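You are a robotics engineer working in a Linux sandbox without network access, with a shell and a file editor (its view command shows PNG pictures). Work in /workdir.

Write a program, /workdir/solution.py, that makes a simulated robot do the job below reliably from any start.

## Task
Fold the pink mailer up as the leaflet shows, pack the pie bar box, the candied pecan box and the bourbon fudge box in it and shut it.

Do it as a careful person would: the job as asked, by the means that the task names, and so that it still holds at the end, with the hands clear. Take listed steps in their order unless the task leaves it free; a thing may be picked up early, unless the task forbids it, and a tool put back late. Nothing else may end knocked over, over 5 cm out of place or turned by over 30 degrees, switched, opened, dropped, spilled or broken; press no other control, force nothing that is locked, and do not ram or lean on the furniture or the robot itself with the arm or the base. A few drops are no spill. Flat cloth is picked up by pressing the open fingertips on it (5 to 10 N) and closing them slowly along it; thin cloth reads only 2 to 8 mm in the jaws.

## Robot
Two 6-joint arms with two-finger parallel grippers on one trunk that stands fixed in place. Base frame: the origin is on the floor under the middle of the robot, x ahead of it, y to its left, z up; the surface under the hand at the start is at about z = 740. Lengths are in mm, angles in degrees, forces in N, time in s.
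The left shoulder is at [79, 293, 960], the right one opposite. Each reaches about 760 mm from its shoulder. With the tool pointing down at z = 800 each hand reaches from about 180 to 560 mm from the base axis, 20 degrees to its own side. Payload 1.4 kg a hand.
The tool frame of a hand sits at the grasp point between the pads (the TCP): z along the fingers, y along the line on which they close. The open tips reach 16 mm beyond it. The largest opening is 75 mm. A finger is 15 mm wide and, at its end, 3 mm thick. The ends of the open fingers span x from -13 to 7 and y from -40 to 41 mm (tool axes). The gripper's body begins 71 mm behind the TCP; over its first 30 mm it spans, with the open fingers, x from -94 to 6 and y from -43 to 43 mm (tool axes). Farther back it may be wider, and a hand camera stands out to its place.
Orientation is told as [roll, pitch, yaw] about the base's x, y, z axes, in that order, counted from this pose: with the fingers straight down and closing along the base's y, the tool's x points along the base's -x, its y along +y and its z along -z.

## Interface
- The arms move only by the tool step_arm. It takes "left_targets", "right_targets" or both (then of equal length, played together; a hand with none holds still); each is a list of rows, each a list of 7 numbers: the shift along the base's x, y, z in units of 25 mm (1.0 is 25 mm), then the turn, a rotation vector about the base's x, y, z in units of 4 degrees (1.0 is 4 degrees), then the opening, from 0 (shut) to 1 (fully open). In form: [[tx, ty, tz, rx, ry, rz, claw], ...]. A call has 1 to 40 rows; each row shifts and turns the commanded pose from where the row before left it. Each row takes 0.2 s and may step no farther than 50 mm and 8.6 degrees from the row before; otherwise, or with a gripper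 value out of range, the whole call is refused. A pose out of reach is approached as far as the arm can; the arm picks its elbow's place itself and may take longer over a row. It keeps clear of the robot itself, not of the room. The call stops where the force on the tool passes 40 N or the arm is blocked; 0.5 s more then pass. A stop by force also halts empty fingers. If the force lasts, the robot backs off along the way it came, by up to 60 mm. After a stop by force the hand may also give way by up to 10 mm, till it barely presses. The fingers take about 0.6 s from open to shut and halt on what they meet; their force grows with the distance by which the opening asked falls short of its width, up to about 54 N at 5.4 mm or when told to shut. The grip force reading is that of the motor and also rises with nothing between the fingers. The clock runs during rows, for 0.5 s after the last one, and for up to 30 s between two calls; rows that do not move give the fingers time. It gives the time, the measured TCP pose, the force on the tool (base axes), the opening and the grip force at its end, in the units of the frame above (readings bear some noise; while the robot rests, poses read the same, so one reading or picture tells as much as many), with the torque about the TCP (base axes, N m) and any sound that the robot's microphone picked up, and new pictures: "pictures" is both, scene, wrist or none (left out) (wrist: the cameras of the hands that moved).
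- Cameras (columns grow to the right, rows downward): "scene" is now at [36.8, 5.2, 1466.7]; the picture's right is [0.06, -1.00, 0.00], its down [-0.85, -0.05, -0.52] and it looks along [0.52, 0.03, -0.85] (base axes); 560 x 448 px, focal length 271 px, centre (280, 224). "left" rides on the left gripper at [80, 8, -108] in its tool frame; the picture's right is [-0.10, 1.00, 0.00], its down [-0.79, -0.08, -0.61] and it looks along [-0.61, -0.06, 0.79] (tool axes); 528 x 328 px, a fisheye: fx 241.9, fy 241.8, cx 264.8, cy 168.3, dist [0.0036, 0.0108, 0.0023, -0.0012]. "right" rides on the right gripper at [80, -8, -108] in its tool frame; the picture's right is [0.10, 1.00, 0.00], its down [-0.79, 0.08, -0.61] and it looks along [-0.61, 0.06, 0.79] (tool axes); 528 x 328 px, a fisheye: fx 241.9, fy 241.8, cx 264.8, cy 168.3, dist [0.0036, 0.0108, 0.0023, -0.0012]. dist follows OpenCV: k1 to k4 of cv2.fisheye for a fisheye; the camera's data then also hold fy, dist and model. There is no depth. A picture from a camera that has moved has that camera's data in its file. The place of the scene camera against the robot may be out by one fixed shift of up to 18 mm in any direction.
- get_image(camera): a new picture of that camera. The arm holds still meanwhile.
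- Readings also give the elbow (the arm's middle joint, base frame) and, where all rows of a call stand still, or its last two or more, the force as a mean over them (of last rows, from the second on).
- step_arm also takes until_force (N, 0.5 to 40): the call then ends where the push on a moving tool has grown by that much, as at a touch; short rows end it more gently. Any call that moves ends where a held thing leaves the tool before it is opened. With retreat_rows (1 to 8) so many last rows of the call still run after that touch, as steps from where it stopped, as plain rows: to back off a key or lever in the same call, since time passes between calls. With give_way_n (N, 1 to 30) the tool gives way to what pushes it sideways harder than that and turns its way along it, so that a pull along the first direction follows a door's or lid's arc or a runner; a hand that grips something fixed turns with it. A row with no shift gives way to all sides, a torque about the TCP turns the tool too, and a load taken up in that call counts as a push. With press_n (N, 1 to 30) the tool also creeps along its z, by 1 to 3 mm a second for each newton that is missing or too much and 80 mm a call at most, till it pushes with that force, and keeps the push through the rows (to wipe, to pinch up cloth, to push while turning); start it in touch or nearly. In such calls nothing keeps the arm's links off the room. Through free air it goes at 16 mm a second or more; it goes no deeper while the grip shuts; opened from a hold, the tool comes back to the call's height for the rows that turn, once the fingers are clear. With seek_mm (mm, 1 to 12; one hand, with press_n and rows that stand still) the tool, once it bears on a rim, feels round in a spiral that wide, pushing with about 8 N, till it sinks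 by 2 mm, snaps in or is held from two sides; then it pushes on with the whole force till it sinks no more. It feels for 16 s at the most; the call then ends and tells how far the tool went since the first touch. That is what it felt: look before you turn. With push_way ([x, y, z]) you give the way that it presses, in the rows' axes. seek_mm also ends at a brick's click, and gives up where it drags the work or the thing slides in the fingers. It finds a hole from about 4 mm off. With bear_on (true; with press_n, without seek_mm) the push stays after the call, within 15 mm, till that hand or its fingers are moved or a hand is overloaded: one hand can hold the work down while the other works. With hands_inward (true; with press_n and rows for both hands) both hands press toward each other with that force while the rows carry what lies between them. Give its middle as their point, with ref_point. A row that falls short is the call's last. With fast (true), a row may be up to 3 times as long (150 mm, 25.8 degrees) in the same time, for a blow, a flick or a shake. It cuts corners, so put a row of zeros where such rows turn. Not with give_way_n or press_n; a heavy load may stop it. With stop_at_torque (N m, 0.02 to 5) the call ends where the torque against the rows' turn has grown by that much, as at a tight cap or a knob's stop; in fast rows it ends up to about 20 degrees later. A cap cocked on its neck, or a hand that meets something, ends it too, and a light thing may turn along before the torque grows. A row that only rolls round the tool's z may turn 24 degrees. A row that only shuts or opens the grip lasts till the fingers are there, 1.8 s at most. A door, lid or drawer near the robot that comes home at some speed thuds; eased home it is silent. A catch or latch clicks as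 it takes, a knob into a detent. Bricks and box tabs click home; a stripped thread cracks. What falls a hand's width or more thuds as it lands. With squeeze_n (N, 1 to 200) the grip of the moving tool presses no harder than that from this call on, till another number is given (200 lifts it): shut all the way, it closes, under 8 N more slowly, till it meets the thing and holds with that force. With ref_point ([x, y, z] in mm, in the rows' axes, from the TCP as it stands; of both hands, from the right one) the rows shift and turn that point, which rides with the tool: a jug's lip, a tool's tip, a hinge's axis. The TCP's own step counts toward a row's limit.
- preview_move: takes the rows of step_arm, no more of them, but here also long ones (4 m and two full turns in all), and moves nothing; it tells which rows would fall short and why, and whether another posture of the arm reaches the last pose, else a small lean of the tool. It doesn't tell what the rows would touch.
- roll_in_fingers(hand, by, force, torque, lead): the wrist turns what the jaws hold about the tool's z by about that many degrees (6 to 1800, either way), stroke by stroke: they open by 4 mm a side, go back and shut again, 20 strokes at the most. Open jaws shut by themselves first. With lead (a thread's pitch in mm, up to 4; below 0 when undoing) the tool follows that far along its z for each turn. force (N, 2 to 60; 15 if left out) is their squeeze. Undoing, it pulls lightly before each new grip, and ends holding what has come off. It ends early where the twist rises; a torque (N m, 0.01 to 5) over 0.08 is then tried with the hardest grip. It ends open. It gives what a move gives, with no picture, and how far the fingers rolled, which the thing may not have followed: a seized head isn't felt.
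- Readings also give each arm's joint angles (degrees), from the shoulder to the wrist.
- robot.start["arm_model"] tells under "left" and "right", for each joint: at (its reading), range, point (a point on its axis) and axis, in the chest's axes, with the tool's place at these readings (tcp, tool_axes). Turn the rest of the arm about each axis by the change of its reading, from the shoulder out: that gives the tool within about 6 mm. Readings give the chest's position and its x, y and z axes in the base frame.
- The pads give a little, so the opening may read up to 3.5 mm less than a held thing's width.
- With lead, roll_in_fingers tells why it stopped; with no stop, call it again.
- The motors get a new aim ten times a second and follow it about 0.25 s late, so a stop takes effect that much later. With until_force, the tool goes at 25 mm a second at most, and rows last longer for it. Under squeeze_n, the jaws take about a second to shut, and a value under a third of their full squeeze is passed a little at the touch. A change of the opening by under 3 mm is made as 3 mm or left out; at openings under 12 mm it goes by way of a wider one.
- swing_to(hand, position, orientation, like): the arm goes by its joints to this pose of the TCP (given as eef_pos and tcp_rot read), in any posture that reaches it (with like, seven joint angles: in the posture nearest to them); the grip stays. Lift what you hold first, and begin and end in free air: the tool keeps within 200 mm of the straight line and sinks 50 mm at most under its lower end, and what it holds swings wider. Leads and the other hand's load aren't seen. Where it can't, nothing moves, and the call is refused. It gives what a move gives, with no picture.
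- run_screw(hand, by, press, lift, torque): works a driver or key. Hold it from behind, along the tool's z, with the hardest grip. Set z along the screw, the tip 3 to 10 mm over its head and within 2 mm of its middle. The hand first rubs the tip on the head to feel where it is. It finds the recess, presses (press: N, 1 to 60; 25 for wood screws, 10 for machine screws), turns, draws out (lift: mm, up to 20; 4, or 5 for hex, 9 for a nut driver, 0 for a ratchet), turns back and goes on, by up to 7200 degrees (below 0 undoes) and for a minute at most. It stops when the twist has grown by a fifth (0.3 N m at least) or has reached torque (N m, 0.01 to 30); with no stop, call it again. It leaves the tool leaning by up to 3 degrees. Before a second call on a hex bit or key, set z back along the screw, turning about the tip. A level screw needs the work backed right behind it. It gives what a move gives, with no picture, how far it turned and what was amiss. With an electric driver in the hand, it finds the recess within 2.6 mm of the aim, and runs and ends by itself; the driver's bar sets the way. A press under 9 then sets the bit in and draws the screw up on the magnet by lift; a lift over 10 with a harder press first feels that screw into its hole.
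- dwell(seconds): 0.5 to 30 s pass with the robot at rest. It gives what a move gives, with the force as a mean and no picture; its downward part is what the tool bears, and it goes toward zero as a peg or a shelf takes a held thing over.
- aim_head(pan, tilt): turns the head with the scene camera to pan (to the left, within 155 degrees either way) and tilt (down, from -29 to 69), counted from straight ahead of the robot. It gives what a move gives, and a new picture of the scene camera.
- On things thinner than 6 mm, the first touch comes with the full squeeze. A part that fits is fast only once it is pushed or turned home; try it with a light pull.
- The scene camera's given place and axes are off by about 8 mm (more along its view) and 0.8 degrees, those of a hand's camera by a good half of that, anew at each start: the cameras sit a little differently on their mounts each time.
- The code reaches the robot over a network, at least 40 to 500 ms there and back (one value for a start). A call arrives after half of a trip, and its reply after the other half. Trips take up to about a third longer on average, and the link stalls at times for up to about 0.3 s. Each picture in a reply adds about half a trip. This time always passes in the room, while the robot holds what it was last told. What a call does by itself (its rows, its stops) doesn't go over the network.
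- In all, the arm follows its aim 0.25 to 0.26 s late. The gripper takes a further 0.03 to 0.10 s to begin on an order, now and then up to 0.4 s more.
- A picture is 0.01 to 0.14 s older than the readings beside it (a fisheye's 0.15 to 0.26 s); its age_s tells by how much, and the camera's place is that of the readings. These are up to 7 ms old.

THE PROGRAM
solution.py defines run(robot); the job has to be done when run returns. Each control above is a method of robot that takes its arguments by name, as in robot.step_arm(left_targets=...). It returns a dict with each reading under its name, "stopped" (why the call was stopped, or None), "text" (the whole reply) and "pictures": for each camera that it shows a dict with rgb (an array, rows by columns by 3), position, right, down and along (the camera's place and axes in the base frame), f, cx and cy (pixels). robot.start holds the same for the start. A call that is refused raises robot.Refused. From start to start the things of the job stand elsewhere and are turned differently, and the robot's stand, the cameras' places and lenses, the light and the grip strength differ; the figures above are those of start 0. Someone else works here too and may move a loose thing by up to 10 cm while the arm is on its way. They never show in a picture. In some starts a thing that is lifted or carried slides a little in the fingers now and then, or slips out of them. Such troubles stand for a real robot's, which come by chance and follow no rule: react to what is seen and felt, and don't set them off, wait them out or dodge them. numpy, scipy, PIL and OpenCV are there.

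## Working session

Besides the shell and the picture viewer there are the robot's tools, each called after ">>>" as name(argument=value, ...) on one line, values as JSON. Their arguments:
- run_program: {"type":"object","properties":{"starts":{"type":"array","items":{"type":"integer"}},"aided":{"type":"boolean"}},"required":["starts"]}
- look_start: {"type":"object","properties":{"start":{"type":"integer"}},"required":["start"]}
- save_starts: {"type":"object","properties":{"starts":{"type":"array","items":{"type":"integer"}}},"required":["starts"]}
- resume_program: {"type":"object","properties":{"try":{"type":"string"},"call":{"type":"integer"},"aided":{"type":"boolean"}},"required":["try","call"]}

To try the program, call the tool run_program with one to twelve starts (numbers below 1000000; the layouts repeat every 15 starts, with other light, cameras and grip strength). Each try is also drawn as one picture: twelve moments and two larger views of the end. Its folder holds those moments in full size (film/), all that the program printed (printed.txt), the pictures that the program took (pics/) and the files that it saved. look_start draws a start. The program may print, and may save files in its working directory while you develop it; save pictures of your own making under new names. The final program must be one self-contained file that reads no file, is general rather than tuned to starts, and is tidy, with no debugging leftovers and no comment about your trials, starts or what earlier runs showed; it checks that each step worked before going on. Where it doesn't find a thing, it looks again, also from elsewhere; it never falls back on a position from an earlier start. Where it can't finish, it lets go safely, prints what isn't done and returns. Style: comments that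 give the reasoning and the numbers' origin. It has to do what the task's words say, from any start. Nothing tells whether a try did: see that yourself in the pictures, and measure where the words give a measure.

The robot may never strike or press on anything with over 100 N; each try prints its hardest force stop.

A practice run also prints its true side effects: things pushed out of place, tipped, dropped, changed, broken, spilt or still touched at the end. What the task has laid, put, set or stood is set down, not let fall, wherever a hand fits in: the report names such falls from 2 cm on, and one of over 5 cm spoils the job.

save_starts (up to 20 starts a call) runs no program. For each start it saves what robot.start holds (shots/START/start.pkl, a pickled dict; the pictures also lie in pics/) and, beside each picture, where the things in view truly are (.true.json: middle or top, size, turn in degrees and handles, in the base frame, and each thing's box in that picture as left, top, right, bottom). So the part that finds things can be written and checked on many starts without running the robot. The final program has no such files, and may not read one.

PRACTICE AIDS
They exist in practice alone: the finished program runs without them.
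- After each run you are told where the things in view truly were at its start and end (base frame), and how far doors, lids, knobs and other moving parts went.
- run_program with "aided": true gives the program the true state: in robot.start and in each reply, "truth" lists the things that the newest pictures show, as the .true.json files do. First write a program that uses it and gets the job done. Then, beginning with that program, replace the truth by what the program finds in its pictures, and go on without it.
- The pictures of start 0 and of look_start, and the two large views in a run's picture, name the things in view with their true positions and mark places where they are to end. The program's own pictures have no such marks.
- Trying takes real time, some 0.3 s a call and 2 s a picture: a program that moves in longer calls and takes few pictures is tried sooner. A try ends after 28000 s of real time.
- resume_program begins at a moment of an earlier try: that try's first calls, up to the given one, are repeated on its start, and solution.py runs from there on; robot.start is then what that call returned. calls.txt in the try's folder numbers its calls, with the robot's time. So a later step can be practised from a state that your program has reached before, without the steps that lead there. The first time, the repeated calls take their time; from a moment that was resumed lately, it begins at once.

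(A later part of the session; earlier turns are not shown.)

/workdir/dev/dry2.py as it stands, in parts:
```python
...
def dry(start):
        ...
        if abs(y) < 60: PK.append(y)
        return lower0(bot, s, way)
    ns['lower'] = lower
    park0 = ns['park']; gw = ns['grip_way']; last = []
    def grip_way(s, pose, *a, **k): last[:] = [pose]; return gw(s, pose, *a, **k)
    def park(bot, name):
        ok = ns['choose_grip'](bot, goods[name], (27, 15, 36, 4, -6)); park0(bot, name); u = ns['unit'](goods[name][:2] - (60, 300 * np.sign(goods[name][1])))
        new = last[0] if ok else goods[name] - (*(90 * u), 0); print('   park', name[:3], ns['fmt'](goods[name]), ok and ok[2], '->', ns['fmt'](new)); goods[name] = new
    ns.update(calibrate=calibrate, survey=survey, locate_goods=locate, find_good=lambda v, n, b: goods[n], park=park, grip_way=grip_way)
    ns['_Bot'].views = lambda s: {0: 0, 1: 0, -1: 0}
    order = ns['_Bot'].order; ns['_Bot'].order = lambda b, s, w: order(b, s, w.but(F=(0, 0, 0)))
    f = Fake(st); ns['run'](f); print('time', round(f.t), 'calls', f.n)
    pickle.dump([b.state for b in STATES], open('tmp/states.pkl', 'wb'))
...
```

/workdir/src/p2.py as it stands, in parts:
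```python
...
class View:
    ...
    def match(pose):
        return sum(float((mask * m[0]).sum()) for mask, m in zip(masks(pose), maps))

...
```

```bash
cd /workdir && sed -i "s/ns.update(calibrate=calibrate,/ns.update(scan_creases=lambda *a: None, calibrate=calibrate,/" dev/dry2.py && ./mk "" && python3 dev/dry2.py 4 q | tail -8 | cut -c1-200;  ./mk "FILM=('shut','fold_wing','roll_side','drag')"
```

```text
   park bou 528,-297,168 27 -> 420,-440,0
   park pie 386,239,52 27 -> 480,420,0
  ! crease_tuck:1193 ARMS 27@12 /13
  ! open_lid:1366 ARMS 23@16 /17
  ! open_lid:1367 ARMS 22@2 /21
time 773 calls 283
```

>>> run_program(starts=[9,10,13,0], aided=true)

```text
start 9: the program ran to its end; ended at 1491 s after 420 calls; force stops 2, the hardest at 40 N; side effects: none; picture: runs/081_start9/film.png
truly, at the start (base frame, mm): pink mailer middle [412.0, -146.0, 741.0], turned -37.0 degrees; pie bar box middle [375.0, 321.0, 750.0], turned 17.0 degrees; pink mailer inside top [414.0, -143.0, 743.0], turned -37.0 degrees; candied pecan box middle [476.0, 441.0, 750.0], turned -13.0 degrees; bourbon fudge box middle [409.0, -345.0, 750.0], turned 44.0 degrees; pink mailer left outer wall middle [304.0, -65.0, 741.0], turned to 0.0 degrees (shut 90.0, open 0.0); pink mailer left wall top middle [276.0, -44.0, 741.0], turned to 0.0 degrees (shut 90.0, open 0.0); pink mailer left lid wing middle [434.0, 75.0, 741.0], turned to 0.0 degrees (shut 90.0, open 0.0); pink mailer left front ear middle [252.0, -144.0, 741.0], turned to -0.0 degrees (shut 90.0, open 0.0); pink mailer left inner wall middle [249.0, -24.0, 741.0], turned to 0.0 degrees (shut 90.0, open 0.0); pink mailer left back ear middle [366.0, 6.0, 741.0], turned to 0.0 degrees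 (shut 90.0, open 0.0); pink mailer front wall middle [354.0, -222.0, 741.0], turned to 0.0 degrees (shut 90.0, open 0.0); pink mailer back wall middle [469.0, -70.0, 741.0], turned to -0.0 degrees (shut 90.0, open 0.0); pink mailer lid middle [526.0, 5.0, 741.0], turned to 0.0 degrees (shut 90.0, open 0.0); pink mailer tuck flap middle [580.0, 77.0, 741.0], turned to -0.0 degrees (shut 90.0, open 0.0); pink mailer right outer wall middle [520.0, -228.0, 741.0], turned to 0.0 degrees (shut 90.0, open 0.0)
truly, at the end (base frame, mm): pie bar box middle [417.0, -108.0, 753.0], turned -38.0 degrees; candied pecan box middle [319.0, -46.0, 753.0], turned 151.0 degrees; bourbon fudge box middle [368.0, -77.0, 753.0], turned -33.0 degrees; pink mailer left lid wing middle [442.0, -124.0, 824.0], turned to 96.9 degrees (shut 90.0, open 0.0); pink mailer lid middle [360.0, -87.0, 842.0], turned to 52.2 degrees (shut 90.0, open 0.0); pink mailer left wall top middle [450.0, -133.0, 805.0], turned to 83.9 degrees (shut 90.0, open 0.0); pink mailer left inner wall middle [447.0, -130.0, 774.0], turned to 95.4 degrees (shut 90.0, open 0.0); pink mailer left outer wall middle [453.0, -134.0, 773.0], turned to 89.6 degrees (shut 90.0, open 0.0); pink mailer back wall middle [332.0, -129.0, 773.0], turned to 91.2 degrees (shut 90.0, open 0.0); pink mailer tuck flap middle [403.0, -24.0, 869.0], turned to 56.1 degrees (shut 90.0, open 0.0); pink mailer right lid wing middle [295.0, -25.0, 824.0], turned to 97.0 degrees (shut 90.0, open 0.0); pink mailer right wall top middle [284.0, -20.0, 805.0], turned to 82.9 degrees (shut 90.0, open 0.0); pink mailer front wall middle [403.0, -24.0, 773.0], turned to 91.0 degrees (shut 90.0, open 0.0); pink mailer right outer wall middle [281.0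, -19.0, 773.0], turned to 89.6 degrees (shut 90.0, open 0.0)
truly, parts that move: pink mailer left outer wall turns from 90 (shut) to 0 (open) degrees: 0 at the start, 0 to 90.4 on the way, 89.6 at the end; pink mailer left wall top turns from 90 (shut) to 0 (open) degrees: 0 at the start, -0.1 to 99.4 on the way, 83.9 at the end; pink mailer left lid wing turns from 90 (shut) to 0 (open) degrees: 0 at the start, 0 to 172 on the way, 96.9 at the end; pink mailer left front ear turns from 90 (shut) to 0 (open) degrees: -0 at the start, -66.7 to 164.4 on the way, 89.6 at the end; pink mailer left inner wall turns from 90 (shut) to 0 (open) degrees: 0 at the start, 0 to 107.3 on the way, 95.4 at the end; pink mailer left back ear turns from 90 (shut) to 0 (open) degrees: 0 at the start, -71.1 to 156.6 on the way, 89.8 at the end; pink mailer front wall turns from 90 (shut) to 0 (open) degrees: 0 at the start, 0 to 157.2 on the way, 91 at the end; pink mailer back wall turns from 90 (shut) to 0 (open) degrees: -0 at the start, -0.7 to 160.1 on the way, 91.2 at the end
  ! 23 lower:949 stopped in row 5 (right hand): the force on the tool changed by as much as was asked; the commanded 
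  ! 32 lower:949 stopped in row 5 (left hand): the force on the tool changed by as much as was asked; the commanded p
  ! 270 lower:949 stopped in row 8 (left hand): the force on the tool changed by as much as was asked; the commanded p
  FAILED 278 pack['candied pecan'] FAILED the good is not in the hand, or it met something
  ! 309 lower:949 stopped in row 8 (right hand): the force on the tool changed by as much as was asked; the commanded 
  ! 361 shut:1485 stopped in row 9 (left hand): the force on the tool passed its limit at 40 N (the readings are from 
  FAILED 361 shut FAILED stopped in row 9 (left hand): the force on the tool passed its limit a
  FAILED 375 carry[] FAILED the front wall is not between the jaws
  FAILED 383 carry[] FAILED the front wall is not between the jaws
  FAILED 391 carry[] FAILED the front wall is not between the jaws
  FAILED 399 carry[] FAILED the front wall is not between the jaws
  FAILED 407 carry[] FAILED the front wall is not between the jaws
  ! 414 seize:1058 stopped in row 5 (right hand): the force on the tool passed its limit at 40 N (the readings are from
  FAILED 414 carry[] FAILED stopped in row 5 (right hand): the force on the tool passed its limit 
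Not finished: ('move for', 'shut') did not work

start 10: the program ran to its end; ended at 796 s after 295 calls; force stops 1, the hardest at 40 N; side effects: none; picture: runs/081_start10/film.png
truly, at the start (base frame, mm): pink mailer middle [403.0, 2.0, 741.0], turned -95.0 degrees; pie bar box middle [452.0, 451.0, 750.0], turned -39.0 degrees; pink mailer inside top [407.0, 2.0, 743.0], turned -95.0 degrees; candied pecan box middle [526.0, 282.0, 750.0], turned -170.0 degrees; bourbon fudge box middle [488.0, -385.0, 750.0], turned -78.0 degrees; pink mailer left front ear middle [320.0, 139.0, 741.0], turned to -0.0 degrees (shut 90.0, open 0.0); pink mailer left inner wall middle [421.0, 206.0, 741.0], turned to 0.0 degrees (shut 90.0, open 0.0); pink mailer left wall top middle [418.0, 171.0, 741.0], turned to 0.0 degrees (shut 90.0, open 0.0); pink mailer left outer wall middle [415.0, 137.0, 741.0], turned to 0.0 degrees (shut 90.0, open 0.0); pink mailer right front ear middle [297.0, -117.0, 741.0], turned to -0.0 degrees (shut 90.0, open 0.0); pink mailer front wall middle [308.0, 11.0, 741.0], turned to 0.0 degrees (shut 90.0, open 0.0); pink mailer left back ear middle [508.0, 122.0, 741.0], turned to 0.0 degrees (shut 90.0, open 0.0); pink mailer right outer wall middle [390.0, -132.0, 741.0], turned to 0.0 degrees (shut 90.0, open 0.0); pink mailer right wall top middle [387.0, -167.0, 741.0], turned to 0.0 degrees (shut 90.0, open 0.0); pink mailer right inner wall middle [384.0, -201.0, 741.0], turned to 0.0 degrees (shut 90.0, open 0.0); pink mailer back wall middle [498.0, -7.0, 741.0], turned to -0.0 degrees (shut 90.0, open 0.0)
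truly, at the end (base frame, mm): pink mailer middle [438.0, 13.0, 741.0], turned -86.0 degrees; pie bar box middle [452.0, 451.0, 750.0], turned -39.0 degrees; pink mailer inside top [442.0, 14.0, 743.0], turned -86.0 degrees; candied pecan box middle [380.0, 499.0, 750.0], turned -90.0 degrees; bourbon fudge box middle [424.0, -434.0, 750.0], turned -90.0 degrees; pink mailer left lid wing middle [507.0, 134.0, 867.0], turned to 0.2 degrees (shut 90.0, open 0.0); pink mailer right wall top middle [448.0, -129.0, 794.0], turned to 35.1 degrees (shut 90.0, open 0.0); pink mailer right lid wing middle [524.0, -96.0, 868.0], turned to 0.1 degrees (shut 90.0, open 0.0); pink mailer right inner wall middle [446.0, -100.0, 808.0], turned to 73.6 degrees (shut 90.0, open 0.0); pink mailer left inner wall middle [423.0, 217.0, 742.0], turned to -0.0 degrees (shut 90.0, open 0.0); pink mailer left wall top middle [426.0, 183.0, 742.0], turned to -0.0 degrees (shut 90.0, open 0.0); pink mailer left front ear middle [395.0, 113.0, 772.0], turned to 85.5 degrees (shut 90.0, open 0.0); pink mailer left back ear middle [469.0, 120.0, 775.0], turned to 81.9 degrees (shut 90.0, open 0.0); pink mailer right outer wall middle [447.0, -109.0, 766.0], turned to 51.6 degrees (shut 90.0, open 0.0); pink mailer left outer wall middle [428.0, 148.0, 742.0], turned to 0.1 degrees (shut 90.0, open 0.0); pink mailer right front ear middle [410.0, -89.0, 772.0], turned to 89.2 degrees (shut 90.0, open 0.0)
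truly, parts that move: pink mailer left front ear turns from 90 (shut) to 0 (open) degrees: -0 at the start, -71.5 to 160.7 on the way, 85.5 at the end; pink mailer left inner wall turns from 90 (shut) to 0 (open) degrees: 0 at the start, 0 to 0 on the way, -0 at the end; pink mailer left wall top turns from 90 (shut) to 0 (open) degrees: 0 at the start, 0 to 0.1 on the way, -0 at the end; pink mailer left outer wall turns from 90 (shut) to 0 (open) degrees: 0 at the start, -0.1 to 1.1 on the way, 0.1 at the end; pink mailer right front ear turns from 90 (shut) to 0 (open) degrees: -0 at the start, -71.5 to 169.9 on the way, 89.2 at the end; pink mailer front wall turns from 90 (shut) to 0 (open) degrees: 0 at the start, 0 to 159.1 on the way, 89.5 at the end; pink mailer left back ear turns from 90 (shut) to 0 (open) degrees: 0 at the start, -53.2 to 157.4 on the way, 81.9 at the end; pink mailer right outer wall turns from 90 (shut) to 0 (open) degrees: 0 at the start, 0 to 91 on the way, 51.6 at the end
  ! 23 lower:949 stopped in row 5 (right hand): the force on the tool changed by as much as was asked; the commanded 
  ! 32 lower:949 stopped in row 5 (left hand): the force on the tool changed by as much as was asked; the commanded p
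  ! 93 raise_walls:1244 stopped in row 24 (right hand): the force on the tool passed its limit at 40 N (the readings are fro
  FAILED 93 raise_walls FAILED stopped in row 24 (right hand): the force on the tool passed its limit
Not finished: ('roll_side', -1) did not work

start 13: the program ran to its end; ended at 849 s after 308 calls; force stops 2, the hardest at 41 N; side effects: none; picture: runs/081_start13/film.png
truly, at the start (base frame, mm): pink mailer middle [452.0, 54.0, 741.0], turned -124.0 degrees; pie bar box middle [409.0, 417.0, 750.0], turned 73.0 degrees; pink mailer inside top [456.0, 51.0, 743.0], turned -124.0 degrees; candied pecan box middle [692.0, 342.0, 750.0], turned 9.0 degrees; bourbon fudge box middle [503.0, -201.0, 750.0], turned 48.0 degrees; pink mailer right front ear middle [302.0, 0.0, 741.0], turned to -0.0 degrees (shut 90.0, open 0.0); pink mailer right inner wall middle [338.0, -115.0, 741.0], turned to 0.0 degrees (shut 90.0, open 0.0); pink mailer right wall top middle [357.0, -87.0, 741.0], turned to 0.0 degrees (shut 90.0, open 0.0); pink mailer right outer wall middle [377.0, -58.0, 741.0], turned to 0.0 degrees (shut 90.0, open 0.0); pink mailer front wall middle [373.0, 107.0, 741.0], turned to 0.0 degrees (shut 90.0, open 0.0); pink mailer right back ear middle [458.0, -106.0, 741.0], turned to 0.0 degrees (shut 90.0, open 0.0); pink mailer left front ear middle [446.0, 213.0, 741.0], turned to -0.0 degrees (shut 90.0, open 0.0); pink mailer back wall middle [531.0, 0.0, 741.0], turned to -0.0 degrees (shut 90.0, open 0.0); pink mailer right lid wing middle [545.0, -149.0, 741.0], turned to 0.0 degrees (shut 90.0, open 0.0); pink mailer left outer wall middle [528.0, 165.0, 741.0], turned to 0.0 degrees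 (shut 90.0, open 0.0); pink mailer left wall top middle [548.0, 194.0, 741.0], turned to 0.0 degrees (shut 90.0, open 0.0)
truly, at the end (base frame, mm): pink mailer middle [438.0, 9.0, 741.0], turned -87.0 degrees; pie bar box middle [409.0, 417.0, 750.0], turned 73.0 degrees; pink mailer inside top [442.0, 10.0, 743.0], turned -87.0 degrees; candied pecan box middle [477.0, 505.0, 750.0], turned 90.0 degrees; bourbon fudge box middle [432.0, -431.0, 750.0], turned 90.0 degrees; pink mailer left lid wing middle [513.0, 128.0, 867.0], turned to 0.1 degrees (shut 90.0, open 0.0); pink mailer right wall top middle [445.0, -133.0, 794.0], turned to 34.6 degrees (shut 90.0, open 0.0); pink mailer right lid wing middle [524.0, -102.0, 867.0], turned to 0.1 degrees (shut 90.0, open 0.0); pink mailer right inner wall middle [444.0, -104.0, 808.0], turned to 73.5 degrees (shut 90.0, open 0.0); pink mailer left inner wall middle [429.0, 213.0, 742.0], turned to -0.1 degrees (shut 90.0, open 0.0); pink mailer left wall top middle [430.0, 179.0, 742.0], turned to -0.1 degrees (shut 90.0, open 0.0); pink mailer right outer wall middle [444.0, -114.0, 766.0], turned to 51.6 degrees (shut 90.0, open 0.0); pink mailer left front ear middle [398.0, 110.0, 772.0], turned to 84.4 degrees (shut 90.0, open 0.0); pink mailer right front ear middle [407.0, -92.0, 772.0], turned to 89.6 degrees (shut 90.0, open 0.0); pink mailer left back ear middle [473.0, 114.0, 775.0], turned to 83.0 degrees (shut 90.0, open 0.0); pink mailer left outer wall middle [432.0, 144.0, 742.0], turned to 0.3 degrees (shut 90.0, open 0.0)
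truly, parts that move: pink mailer right front ear turns from 90 (shut) to 0 (open) degrees: -0 at the start, -70.5 to 171.9 on the way, 89.6 at the end; pink mailer right inner wall turns from 90 (shut) to 0 (open) degrees: 0 at the start, 0 to 123.3 on the way, 73.5 at the end; pink mailer right wall top turns from 90 (shut) to 0 (open) degrees: 0 at the start, -0.1 to 60.9 on the way, 34.6 at the end; pink mailer right outer wall turns from 90 (shut) to 0 (open) degrees: 0 at the start, 0 to 90.9 on the way, 51.6 at the end; pink mailer front wall turns from 90 (shut) to 0 (open) degrees: 0 at the start, 0 to 159.2 on the way, 89.2 at the end; pink mailer right back ear turns from 90 (shut) to 0 (open) degrees: 0 at the start, -30.4 to 159.1 on the way, 90 at the end; pink mailer left front ear turns from 90 (shut) to 0 (open) degrees: -0 at the start, -70.5 to 159.5 on the way, 84.4 at the end; pink mailer back wall turns from 90 (shut) to 0 (open) degrees: -0 at the start, -0.7 to 149 on the way, 83 at the end
  ! 40 lower:949 stopped in row 5 (right hand): the force on the tool changed by as much as was asked; the commanded 
  ! 191 roll_side:1346 stopped in row 4 (right hand): the force on the tool passed its limit at 41 N (the readings are from
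  FAILED 191 roll_side[-1] FAILED stopped in row 4 (right hand): the force on the tool passed its limit 
  ! 208 fold_ear:1278 stopped in row 19 (left hand): the force on the tool passed its limit at 40 N (the readings are from
  FAILED 208 fold_ear[-1, 1] FAILED stopped in row 19 (left hand): the force on the tool passed its limit 
Not finished: ('roll_side', -1) did not work

start 0: the program ran to its end; ended at 1286 s after 405 calls; force stops 3, the hardest at 46 N; side effects: none; picture: runs/081_start0/film.png
truly, at the start (base frame, mm): pink mailer middle [470.0, 28.0, 741.0], turned 126.0 degrees; pie bar box middle [590.0, 273.0, 750.0], turned -43.0 degrees; pink mailer inside top [467.0, 26.0, 743.0], turned 126.0 degrees; candied pecan box middle [342.0, 393.0, 750.0], turned -176.0 degrees; bourbon fudge box middle [421.0, -357.0, 750.0], turned -54.0 degrees; pink mailer lid middle [317.0, -83.0, 741.0], turned to 0.0 degrees (shut 90.0, open 0.0); pink mailer right inner wall middle [351.0, 194.0, 741.0], turned to 0.0 degrees (shut 90.0, open 0.0); pink mailer right wall top middle [371.0, 166.0, 741.0], turned to 0.0 degrees (shut 90.0, open 0.0); pink mailer right outer wall middle [392.0, 138.0, 741.0], turned to 0.0 degrees (shut 90.0, open 0.0); pink mailer back wall middle [393.0, -28.0, 741.0], turned to -0.0 degrees (shut 90.0, open 0.0); pink mailer tuck flap middle [244.0, -136.0, 741.0], turned to -0.0 degrees (shut 90.0, open 0.0); pink mailer left lid wing middle [383.0, -177.0, 741.0], turned to 0.0 degrees (shut 90.0, open 0.0); pink mailer right back ear middle [319.0, 77.0, 741.0], turned to 0.0 degrees (shut 90.0, open 0.0); pink mailer right lid wing middle [248.0, 10.0, 741.0], turned to 0.0 degrees (shut 90.0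, open 0.0); pink mailer right front ear middle [472.0, 187.0, 741.0], turned to -0.0 degrees (shut 90.0, open 0.0); pink mailer left back ear middle [469.0, -131.0, 741.0], turned to 0.0 degrees (shut 90.0, open 0.0)
truly, at the end (base frame, mm): pink mailer middle [407.0, 51.0, 741.0], turned 178.0 degrees; pie bar box middle [465.0, 45.0, 753.0], turned 177.0 degrees; pink mailer inside top [407.0, 47.0, 743.0], turned 178.0 degrees; candied pecan box middle [369.0, 44.0, 753.0], turned -1.0 degrees; bourbon fudge box middle [416.0, 47.0, 753.0], turned 179.0 degrees; pink mailer tuck flap middle [407.0, 54.0, 924.0], turned to 68.4 degrees (shut 90.0, open 0.0); pink mailer front wall middle [409.0, 114.0, 773.0], turned to 91.1 degrees (shut 90.0, open 0.0); pink mailer right lid wing middle [317.0, 31.0, 857.0], turned to 97.6 degrees (shut 90.0, open 0.0); pink mailer lid middle [406.0, 6.0, 864.0], turned to 19.4 degrees (shut 90.0, open 0.0); pink mailer left lid wing middle [495.0, 26.0, 857.0], turned to 98.1 degrees (shut 90.0, open 0.0); pink mailer right inner wall middle [301.0, 54.0, 803.0], turned to 79.4 degrees (shut 90.0, open 0.0); pink mailer left wall top middle [507.0, 47.0, 805.0], turned to 82.8 degrees (shut 90.0, open 0.0); pink mailer right wall top middle [269.0, 55.0, 798.0], turned to 39.6 degrees (shut 90.0, open 0.0); pink mailer left inner wall middle [503.0, 48.0, 774.0], turned to 96.5 degrees (shut 90.0, open 0.0); pink mailer right outer wall middle [286.0, 55.0, 768.0], turned to 56.6 degrees (shut 90.0, open 0.0); pink mailer left outer wall middle [510.0, 47.0, 773.0], turned to 89.6 degrees (shut 90.0, open 0.0)
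truly, parts that move: pink mailer lid turns from 90 (shut) to 0 (open) degrees: 0 at the start, -48.9 to 45.6 on the way, 19.4 at the end; pink mailer right inner wall turns from 90 (shut) to 0 (open) degrees: 0 at the start, 0 to 113.3 on the way, 79.4 at the end; pink mailer right wall top turns from 90 (shut) to 0 (open) degrees: 0 at the start, 0 to 79.6 on the way, 39.6 at the end; pink mailer right outer wall turns from 90 (shut) to 0 (open) degrees: 0 at the start, -0.1 to 91 on the way, 56.6 at the end; pink mailer back wall turns from 90 (shut) to 0 (open) degrees: -0 at the start, -0.8 to 157.1 on the way, 89.3 at the end; pink mailer tuck flap turns from 90 (shut) to 0 (open) degrees: -0 at the start, -0 to 115.6 on the way, 68.4 at the end; pink mailer left lid wing turns from 90 (shut) to 0 (open) degrees: 0 at the start, -0.1 to 172 on the way, 98.1 at the end; pink mailer right back ear turns from 90 (shut) to 0 (open) degrees: 0 at the start, -61.2 to 162.3 on the way, 89.9 at the end
  FAILED 21 park['bourbon fudge'] FAILED the good is not in the hand, or it met something
  ! 32 lower:949 stopped in row 5 (right hand): the force on the tool changed by as much as was asked; the commanded 
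  ! 41 lower:949 stopped in row 5 (left hand): the force on the tool changed by as much as was asked; the commanded p
  FAILED 111 carry[] FAILED the front wall is not between the jaws
  ! 283 lower:949 stopped in row 8 (left hand): the force on the tool changed by as much as was asked; the commanded p
  FAILED 292 pack['candied pecan'] FAILED the good is not in the hand, or it met something
  FAILED 302 pack['candied pecan'] FAILED the good is not in the hand, or it met something
  ! 314 lower:949 stopped in row 8 (left hand): the force on the tool changed by as much as was asked; the commanded p
  ! 328 lower:949 stopped in row 8 (right hand): the force on the tool changed by as much as was asked; the commanded 
  ! 357 shut:1478 stopped in row 7 (left hand): the force on the tool passed its limit at 46 N (the readings are from 
  FAILED 357 shut FAILED stopped in row 7 (left hand): the force on the tool passed its limit a
  ! 373 shut:1478 stopped in row 7 (left hand): the force on the tool passed its limit at 42 N (the readings are from 
  FAILED 373 shut FAILED stopped in row 7 (left hand): the force on the tool passed its limit a
  ! 394 shut:1478 stopped in row 7 (left hand): the force on the tool passed its limit at 45 N (the readings are from 
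  FAILED 394 shut FAILED stopped in row 7 (left hand): the force on the tool passed its limit a
  ! 395 withdraw:837 left hand out of reach, approached as far as the arm can: row 1 (row 1: the arm can't take that pose
Not finished: ('shut',) did not work
```

```bash
cd /workdir; cat > eq <<'E'
#!/bin/bash
# eq RUN/START [from] : survey lines, only the changed panels
python3 - "$@" <<'P'
import sys,re
a=int(sys.argv[2]) if len(sys.argv)>2 else 0; b=int(sys.argv[3]) if len(sys.argv)>3 else 9999; old={}
for l in open('/workdir/runs/'+sys.argv[1].replace('/','_start')+'/trace.txt'):
    if not l.startswith('=='): continue
    m=re.match(r'== (\d+) (.*?) ?(M\[.*?\](?:t\d+)?) (.*)\| (.*)',l); cur={k:int(v) for k,v in re.findall(r'([A-Za-z]+)(-?\d+)',m[4])}
    ch=' '.join(f'{k}{cur.get(k,0)}' for k in {**old,**cur} if abs(cur.get(k,0)-old.get(k,0))>2); old={k:(cur.get(k,0) if abs(cur.get(k,0)-old.get(k,0))>2 else old.get(k,0)) for k in {**old,**cur}}
    if a<=int(m[1])<=b: print(m[1],m[2].replace('[]','').replace(' ','')[:20],m[3][1:],ch,'|',re.sub(r'e\[-?[0-2],-?[0-2],-?[0-1]\]','',m[5])[2:])
P
E
chmod +x eq; ./eq 081/10; ./trs 081/10 165 205 'roll_side.*(M\[|click)' 'li|tu|L[a-z][a-z]' 130
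```

```text
37 park['candiedpecan'] [403,2,-5]  | .99 
42 drag [410,33,-69]  | .92 
48 drag [408,29,-91]  | .88 
60 prise_lid [408,30,-91] li5 | .88 
74 crease_tuck [406,26,-90] tu58 | .91 
83 crease_front [407,29,-90] fr16 | .94 
101 raise_wallsFAILED [405,16,-89] fr92 Lfe-31 Rfe-31 | .92 
116 raise_walls [406,23,-89] li0 tu45 fr95 Lfe-36 Rfe-36 ba92 Lbe-24 Rbe-24 | .84 
122 carry [395,-17,-31] tu57 | .92  tu-9
128 carry [437,-1,-1]  | .91  tu-12
138 fold_ear[1,-1] [444,-10,-8] Lfe86 Rfe-32 | .97 
144 carry [436,1,0]  | .93 
153 fold_ear[1,1] [439,3,0] Lbe82 | .92 
162 fold_ear[-1,-1] [449,14,7] Rfe89 | .90  Rfe-7
169 carry [440,5,2]  | .93  Rfe-7
178 fold_ear[-1,1] [441,3,2] Rbe83 | .93  Rfe-7
185 crease_side[-1] [441,4,2] Rou21 | .93 
212 roll_side[-1] [440,8,3] fr90 ba83 Rbe90 Rou52 Rto35 Rin73 | .90  Rto+19 Rin+17
240 roll_side[-1] [440,10,3]  | .88  Rto+48 Rin+17
267 roll_side[-1] [439,11,4]  | .87  Rto+62 Rin+16
295 roll_side[-1] [438,13,4]  | .87  Rto+63 Rin+16
191 roll_side:1337 r[-5,-122,75]F[0,-2,0]w65 M[440,2,2] fr88 Rfe90 Rbe89 Rou89 Rto5 Rin4
192 roll_side:1339 r[-8,-85,78]F[-2,-8,3]w65 M[441,6,3] fr88 Rfe98 Rbe93 Rou91 Rto33 Rin13
193 roll_side:1340 r[-4,-81,56]F[-3,-7,5]w51 M[444,12,5] fr88 ba80 Rfe112 Rbe100 Rou91 Rto70 Rin19
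195 roll_side:1346 r[-6,-85,15]F[1,-3,3]w35 M[444,12,5] fr88 ba81 Rfe90 Rbe89 Rou89 Rto58 Rin96
196 roll_side:1347 r[-4,-100,14]F[-1,-0,-2]w9 M[441,10,3] fr89 ba83 Rfe90 Rbe90 Rou90 Rto61 Rin119
198 roll_side:1349 r[-7,-100,32]F[1,3,-1]w8 M[441,9,3]t1 fr90 ba83 Rfe90 Rbe90 Rou90 Rto59 Rin120
199 roll_side:1351 r[-9,-101,21]F[-4,-1,22]w9 M[441,9,3] fr90 ba83 Rfe90 Rbe90 Rou90 Rto61 Rin118
201 roll_side:1349 r[-7,-101,33]F[-2,-0,0]w8 M[440,9,3] fr90 ba83 Rfe90 Rbe90 Rou90 Rto59 Rin121
202 roll_side:1351 r[-11,-102,23]F[-7,-1,27]w9 M[440,9,3] fr90 ba83 Rfe90 Rbe90 Rou90 Rto61 Rin118
204 roll_side:1349 r[-8,-100,33]F[-1,3,-4]w8 M[440,8,3]t1 fr90 ba83 Rfe90 Rbe90 Rou90 Rto58 Rin122
205 roll_side:1351 r[-9,-101,22]F[-5,-1,21]w9 M[440,8,3] fr90 ba83 Rfe90 Rbe90 Rou90 Rto62 Rin118
```

```bash
cd /workdir && ./eq 081/13 80 240; ./trs 081/13 180 200 'roll_side.*(M\[|click)|STOP' 'li|tu|L[a-z][a-z]' 130; echo; ./eq 081/0 150; ./trs 081/0 170 215 'roll_side.*(M\[|click)' 'li|tu|L[a-z][a-z]' 130
```

```text
82 crease_tuck [412,38,-91] tu55 | .93 
92 crease_front [413,40,-90] fr16 | .94 
108 raise_walls [413,55,-90] li0 tu43 fr95 ba87 Lfe-38 Lbe-12 Rfe-38 Rbe-12 | .87  tu+11
114 carry [435,17,-14]  | .95 
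121 carry [439,7,1]  | .91 
130 fold_ear[1,-1] [447,-4,-7] Lfe85 Rfe-34 | .95 
136 carry [436,7,1]  | .94 
147 fold_ear[1,1] [435,6,1] Lbe84 | .94 
156 fold_ear[-1,-1] [448,15,9] Rfe91 | .90  Rfe-9
163 carry [438,9,2]  | .94  Rfe-8
173 fold_ear[-1,1] [439,8,2] Rbe83 | .94  Rfe-8
180 crease_side[-1] [439,8,3] Rou20 | .94  Rfe-6
202 roll_side[-1]FAILED [443,10,4] fr88 ba77 Rbe89 Rou51 Rto27 Rin59 | .82  Rfe-11 Rou+24 Rto-19 Rin-58
218 fold_ear[-1,1]FAILED [448,31,8]  | .75  Lou+29 Rto+9
224 carry [438,10,2]  | .91  Rto+8
186 roll_side:1337 r[-10,-121,74]F[2,-3,-1]w62 M[440,6,3] fr88 ba74 Rfe90 Rbe89 Rou89 Rto5 Rin4
187 roll_side:1339 r[-12,-83,77]F[-3,-10,7]w66 M[442,9,4] fr88 ba74 Rfe108 Rbe94 Rou91 Rto33 Rin13
188 roll_side:1340 l[-68,46,40]F[0,2,3]w3 r[-4,-82,53]F[0,-3,2]w49 M[443,12,5] fr88 ba75 Rfe104 Rbe97 Rou91 Rto47 Rin55 STOP 9 : h
189 roll_side:1340 l[-69,48,38]F[1,3,17]w3 r[-5,-80,52]F[-1,-8,8]w49 M[443,12,5] fr88 ba75 Rfe104 Rbe97 Rou91 Rto47 Rin55
191 roll_side:1346 l[-67,47,40]F[1,3,2]w3 r[0,-83,33]F[-5,-4,13]w39 M[445,12,5] fr88 ba77 Rfe91 Rbe89 Rou89 Rto30 Rin109 STOP 4 : 

155 fold_ear[-1,-1] [455,3,6] Rfe90 | .86  Rfe-7
161 carry [443,-10,0]  | .90  Rfe-7
170 fold_ear[-1,1] [443,-11,0] Rbe85 | .93 
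177 crease_side[-1] [444,-12,0] Rou22 | .92 
206 roll_side[-1] [447,-7,1] fr89 ba86 Rbe90 Rou90 Rto78 Rin101 | .91  Rto+11 Rin-12
213 crease_side[1] [444,-6,0] Lou20 | .85 
232 roll_side[1] [444,-7,-1] ba89 Lfe90 Lbe90 Lou90 Lto82 Lin98 | .81  Lto+9 Lin-7
238 carry [394,-11,2]  | .93  Lto+10 Lin-7
248 fold_wing[1] [394,-11,2] li-3 tu48 Lwi99 | .90  Lou+7 Lto+9 Lin-7
255 carry [392,-11,-5]  | .90  Lou+7 Lto+9 Lin-8
265 fold_wing[-1] [392,-10,-5] Rwi98 | .87  Lou+9 Lto+9 Lin-9
275 open_lid [399,-11,-6] li-24 tu44 | .83  Lou+7 Lto+9 Lin-9
285 pack['piebar'] [399,-11,-6]  | .83  Lou+7 Lto+9 Lin-10
296 pack['candiedpecan'] [399,-11,-6]  | .86  Lwi+6 Lou+7 Lto+9 Lin-10 Rto+13
306 pack['candiedpecan'] [399,-11,-6]  | .87  Lou+7 Lto+10 Rin+16
316 pack['candiedpecan'] [399,-11,-6]  | .78  Lou+7
320 spread [399,-11,-6]  | .76  Lou+8
330 pack['bourbonfudge'] [399,-11,-6]  | .76  Lou+8
336 carry [400,20,-61] Rin104 | .91  li-6 Lou+8
342 carry [406,29,-86] Rto57 Rin86 | .88  Rto+14 Rin+17
352 shut [410,37,-89] li17 tu63 Rou60 Rto47 Rin70 | .66  Rto+9 Rin+16
368 shutFAILED [412,46,-93] li21 tu67 Rto42 Rin76 | .83  Rto+11 Rin-7
383 shutFAILED [414,56,-97]  | .88  Rto+10 Rin-9
389 carry [409,37,-89] li14 tu55 Rto45 Rin73 | .75  li+12 tu+12 Lwi+7
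405 shutFAILED [407,51,-92] li19 tu68 Rou57 Rto40 Rin79 | .82  Rto+7
183 roll_side:1337 r[-11,-122,75]F[2,-1,-1]w65 M[445,-13,0] fr88 Rfe90 Rbe90 Rou90 Rto4 Rin4
184 roll_side:1339 r[-11,-85,78]F[-3,-10,5]w65 M[446,-9,1] fr88 ba79 Rfe104 Rbe93 Rou91 Rto33 Rin13
185 roll_side:1340 r[-5,-82,56]F[-2,-9,5]w50 M[449,-3,2] fr88 ba81 Rfe112 Rbe99 Rou91 Rto72 Rin19
188 roll_side:1346 r[-8,-85,15]F[1,-3,5]w36 M[450,-3,2] fr88 ba83 Rfe90 Rbe92 Rou90 Rto74 Rin79
189 roll_side:1347 r[-8,-102,14]F[1,1,0]w8 M[448,-5,1] fr88 ba83 Rfe90 Rbe90 Rou90 Rto70 Rin110
191 roll_side:1349 r[-13,-103,32]F[4,3,1]w8 M[448,-5,1] fr89 ba83 Rfe90 Rbe90 Rou90 Rto68 Rin112
192 roll_side:1351 r[-15,-102,22]F[-3,-0,22]w9 M[448,-6,1] fr89 ba84 Rfe90 Rbe90 Rou90 Rto72 Rin108
194 roll_side:1349 r[-14,-102,31]F[-0,-0,0]w8 M[447,-6,1] fr89 ba84 Rfe90 Rbe90 Rou90 Rto67 Rin113
195 roll_side:1351 r[-18,-104,21]F[-6,-1,28]w9 M[447,-6,1] fr89 ba84 Rfe90 Rbe90 Rou90 Rto74 Rin106
197 roll_side:1349 r[-12,-101,31]F[-1,-0,0]w8 M[447,-6,1] fr89 ba84 Rfe90 Rbe90 Rou90 Rto75 Rin105
198 roll_side:1351 r[-14,-103,22]F[-3,0,19]w9 M[447,-6,1] fr89 ba84 Rfe90 Rbe90 Rou90 Rto79 Rin101
200 roll_side:1349 r[-13,-101,32]F[-0,0,-0]w8 M[447,-7,1] fr89 ba84 Rfe90 Rbe90 Rou90 Rto77 Rin103
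201 roll_side:1351 r[-17,-103,22]F[-7,-1,29]w9 M[447,-7,1] fr89 ba86 Rfe90 Rbe90 Rou90 Rto80 Rin101 heard: click, click
== 206 roll_side[-1] M[447,-7,1] fr89 ba86 Rfe90 Rbe90 Rou90 Rto78 Rin101 | m0.91 e[-0,0,-0] Rto+11 Rin-12
```

```bash
cd /workdir; wc -l src/*.py; cat mk
```

```text
  116 src/dbg.py
  221 src/p1.py
  328 src/p2.py
  150 src/p3.py
  390 src/p4.py
  402 src/p5.py
   64 src/p6.py
 1671 total
#!/bin/bash
# mk [CONFIG LINE] ; builds solution.py with the harness.  mk final -> without
cd /workdir
if [ "$1" = final ]; then cat src/p[1-6].py > solution.py; exit; fi
cat src/p[1-6].py src/dbg.py > solution.py; echo "$1" >> solution.py
if [ -n "$2" ]; then python3 - $2 $3 >> solution.py <<'P'
import sys,pickle,base64,glob
L=pickle.load(open(glob.glob('runs/'+sys.argv[1].replace('/','_start'))[0]+'/log.pkl','rb'))
print('RESUME =',base64.b64encode([r for r in L if r['n']==int(sys.argv[2])][0]['snap']))
P
fi
python3 -m py_compile solution.py
```

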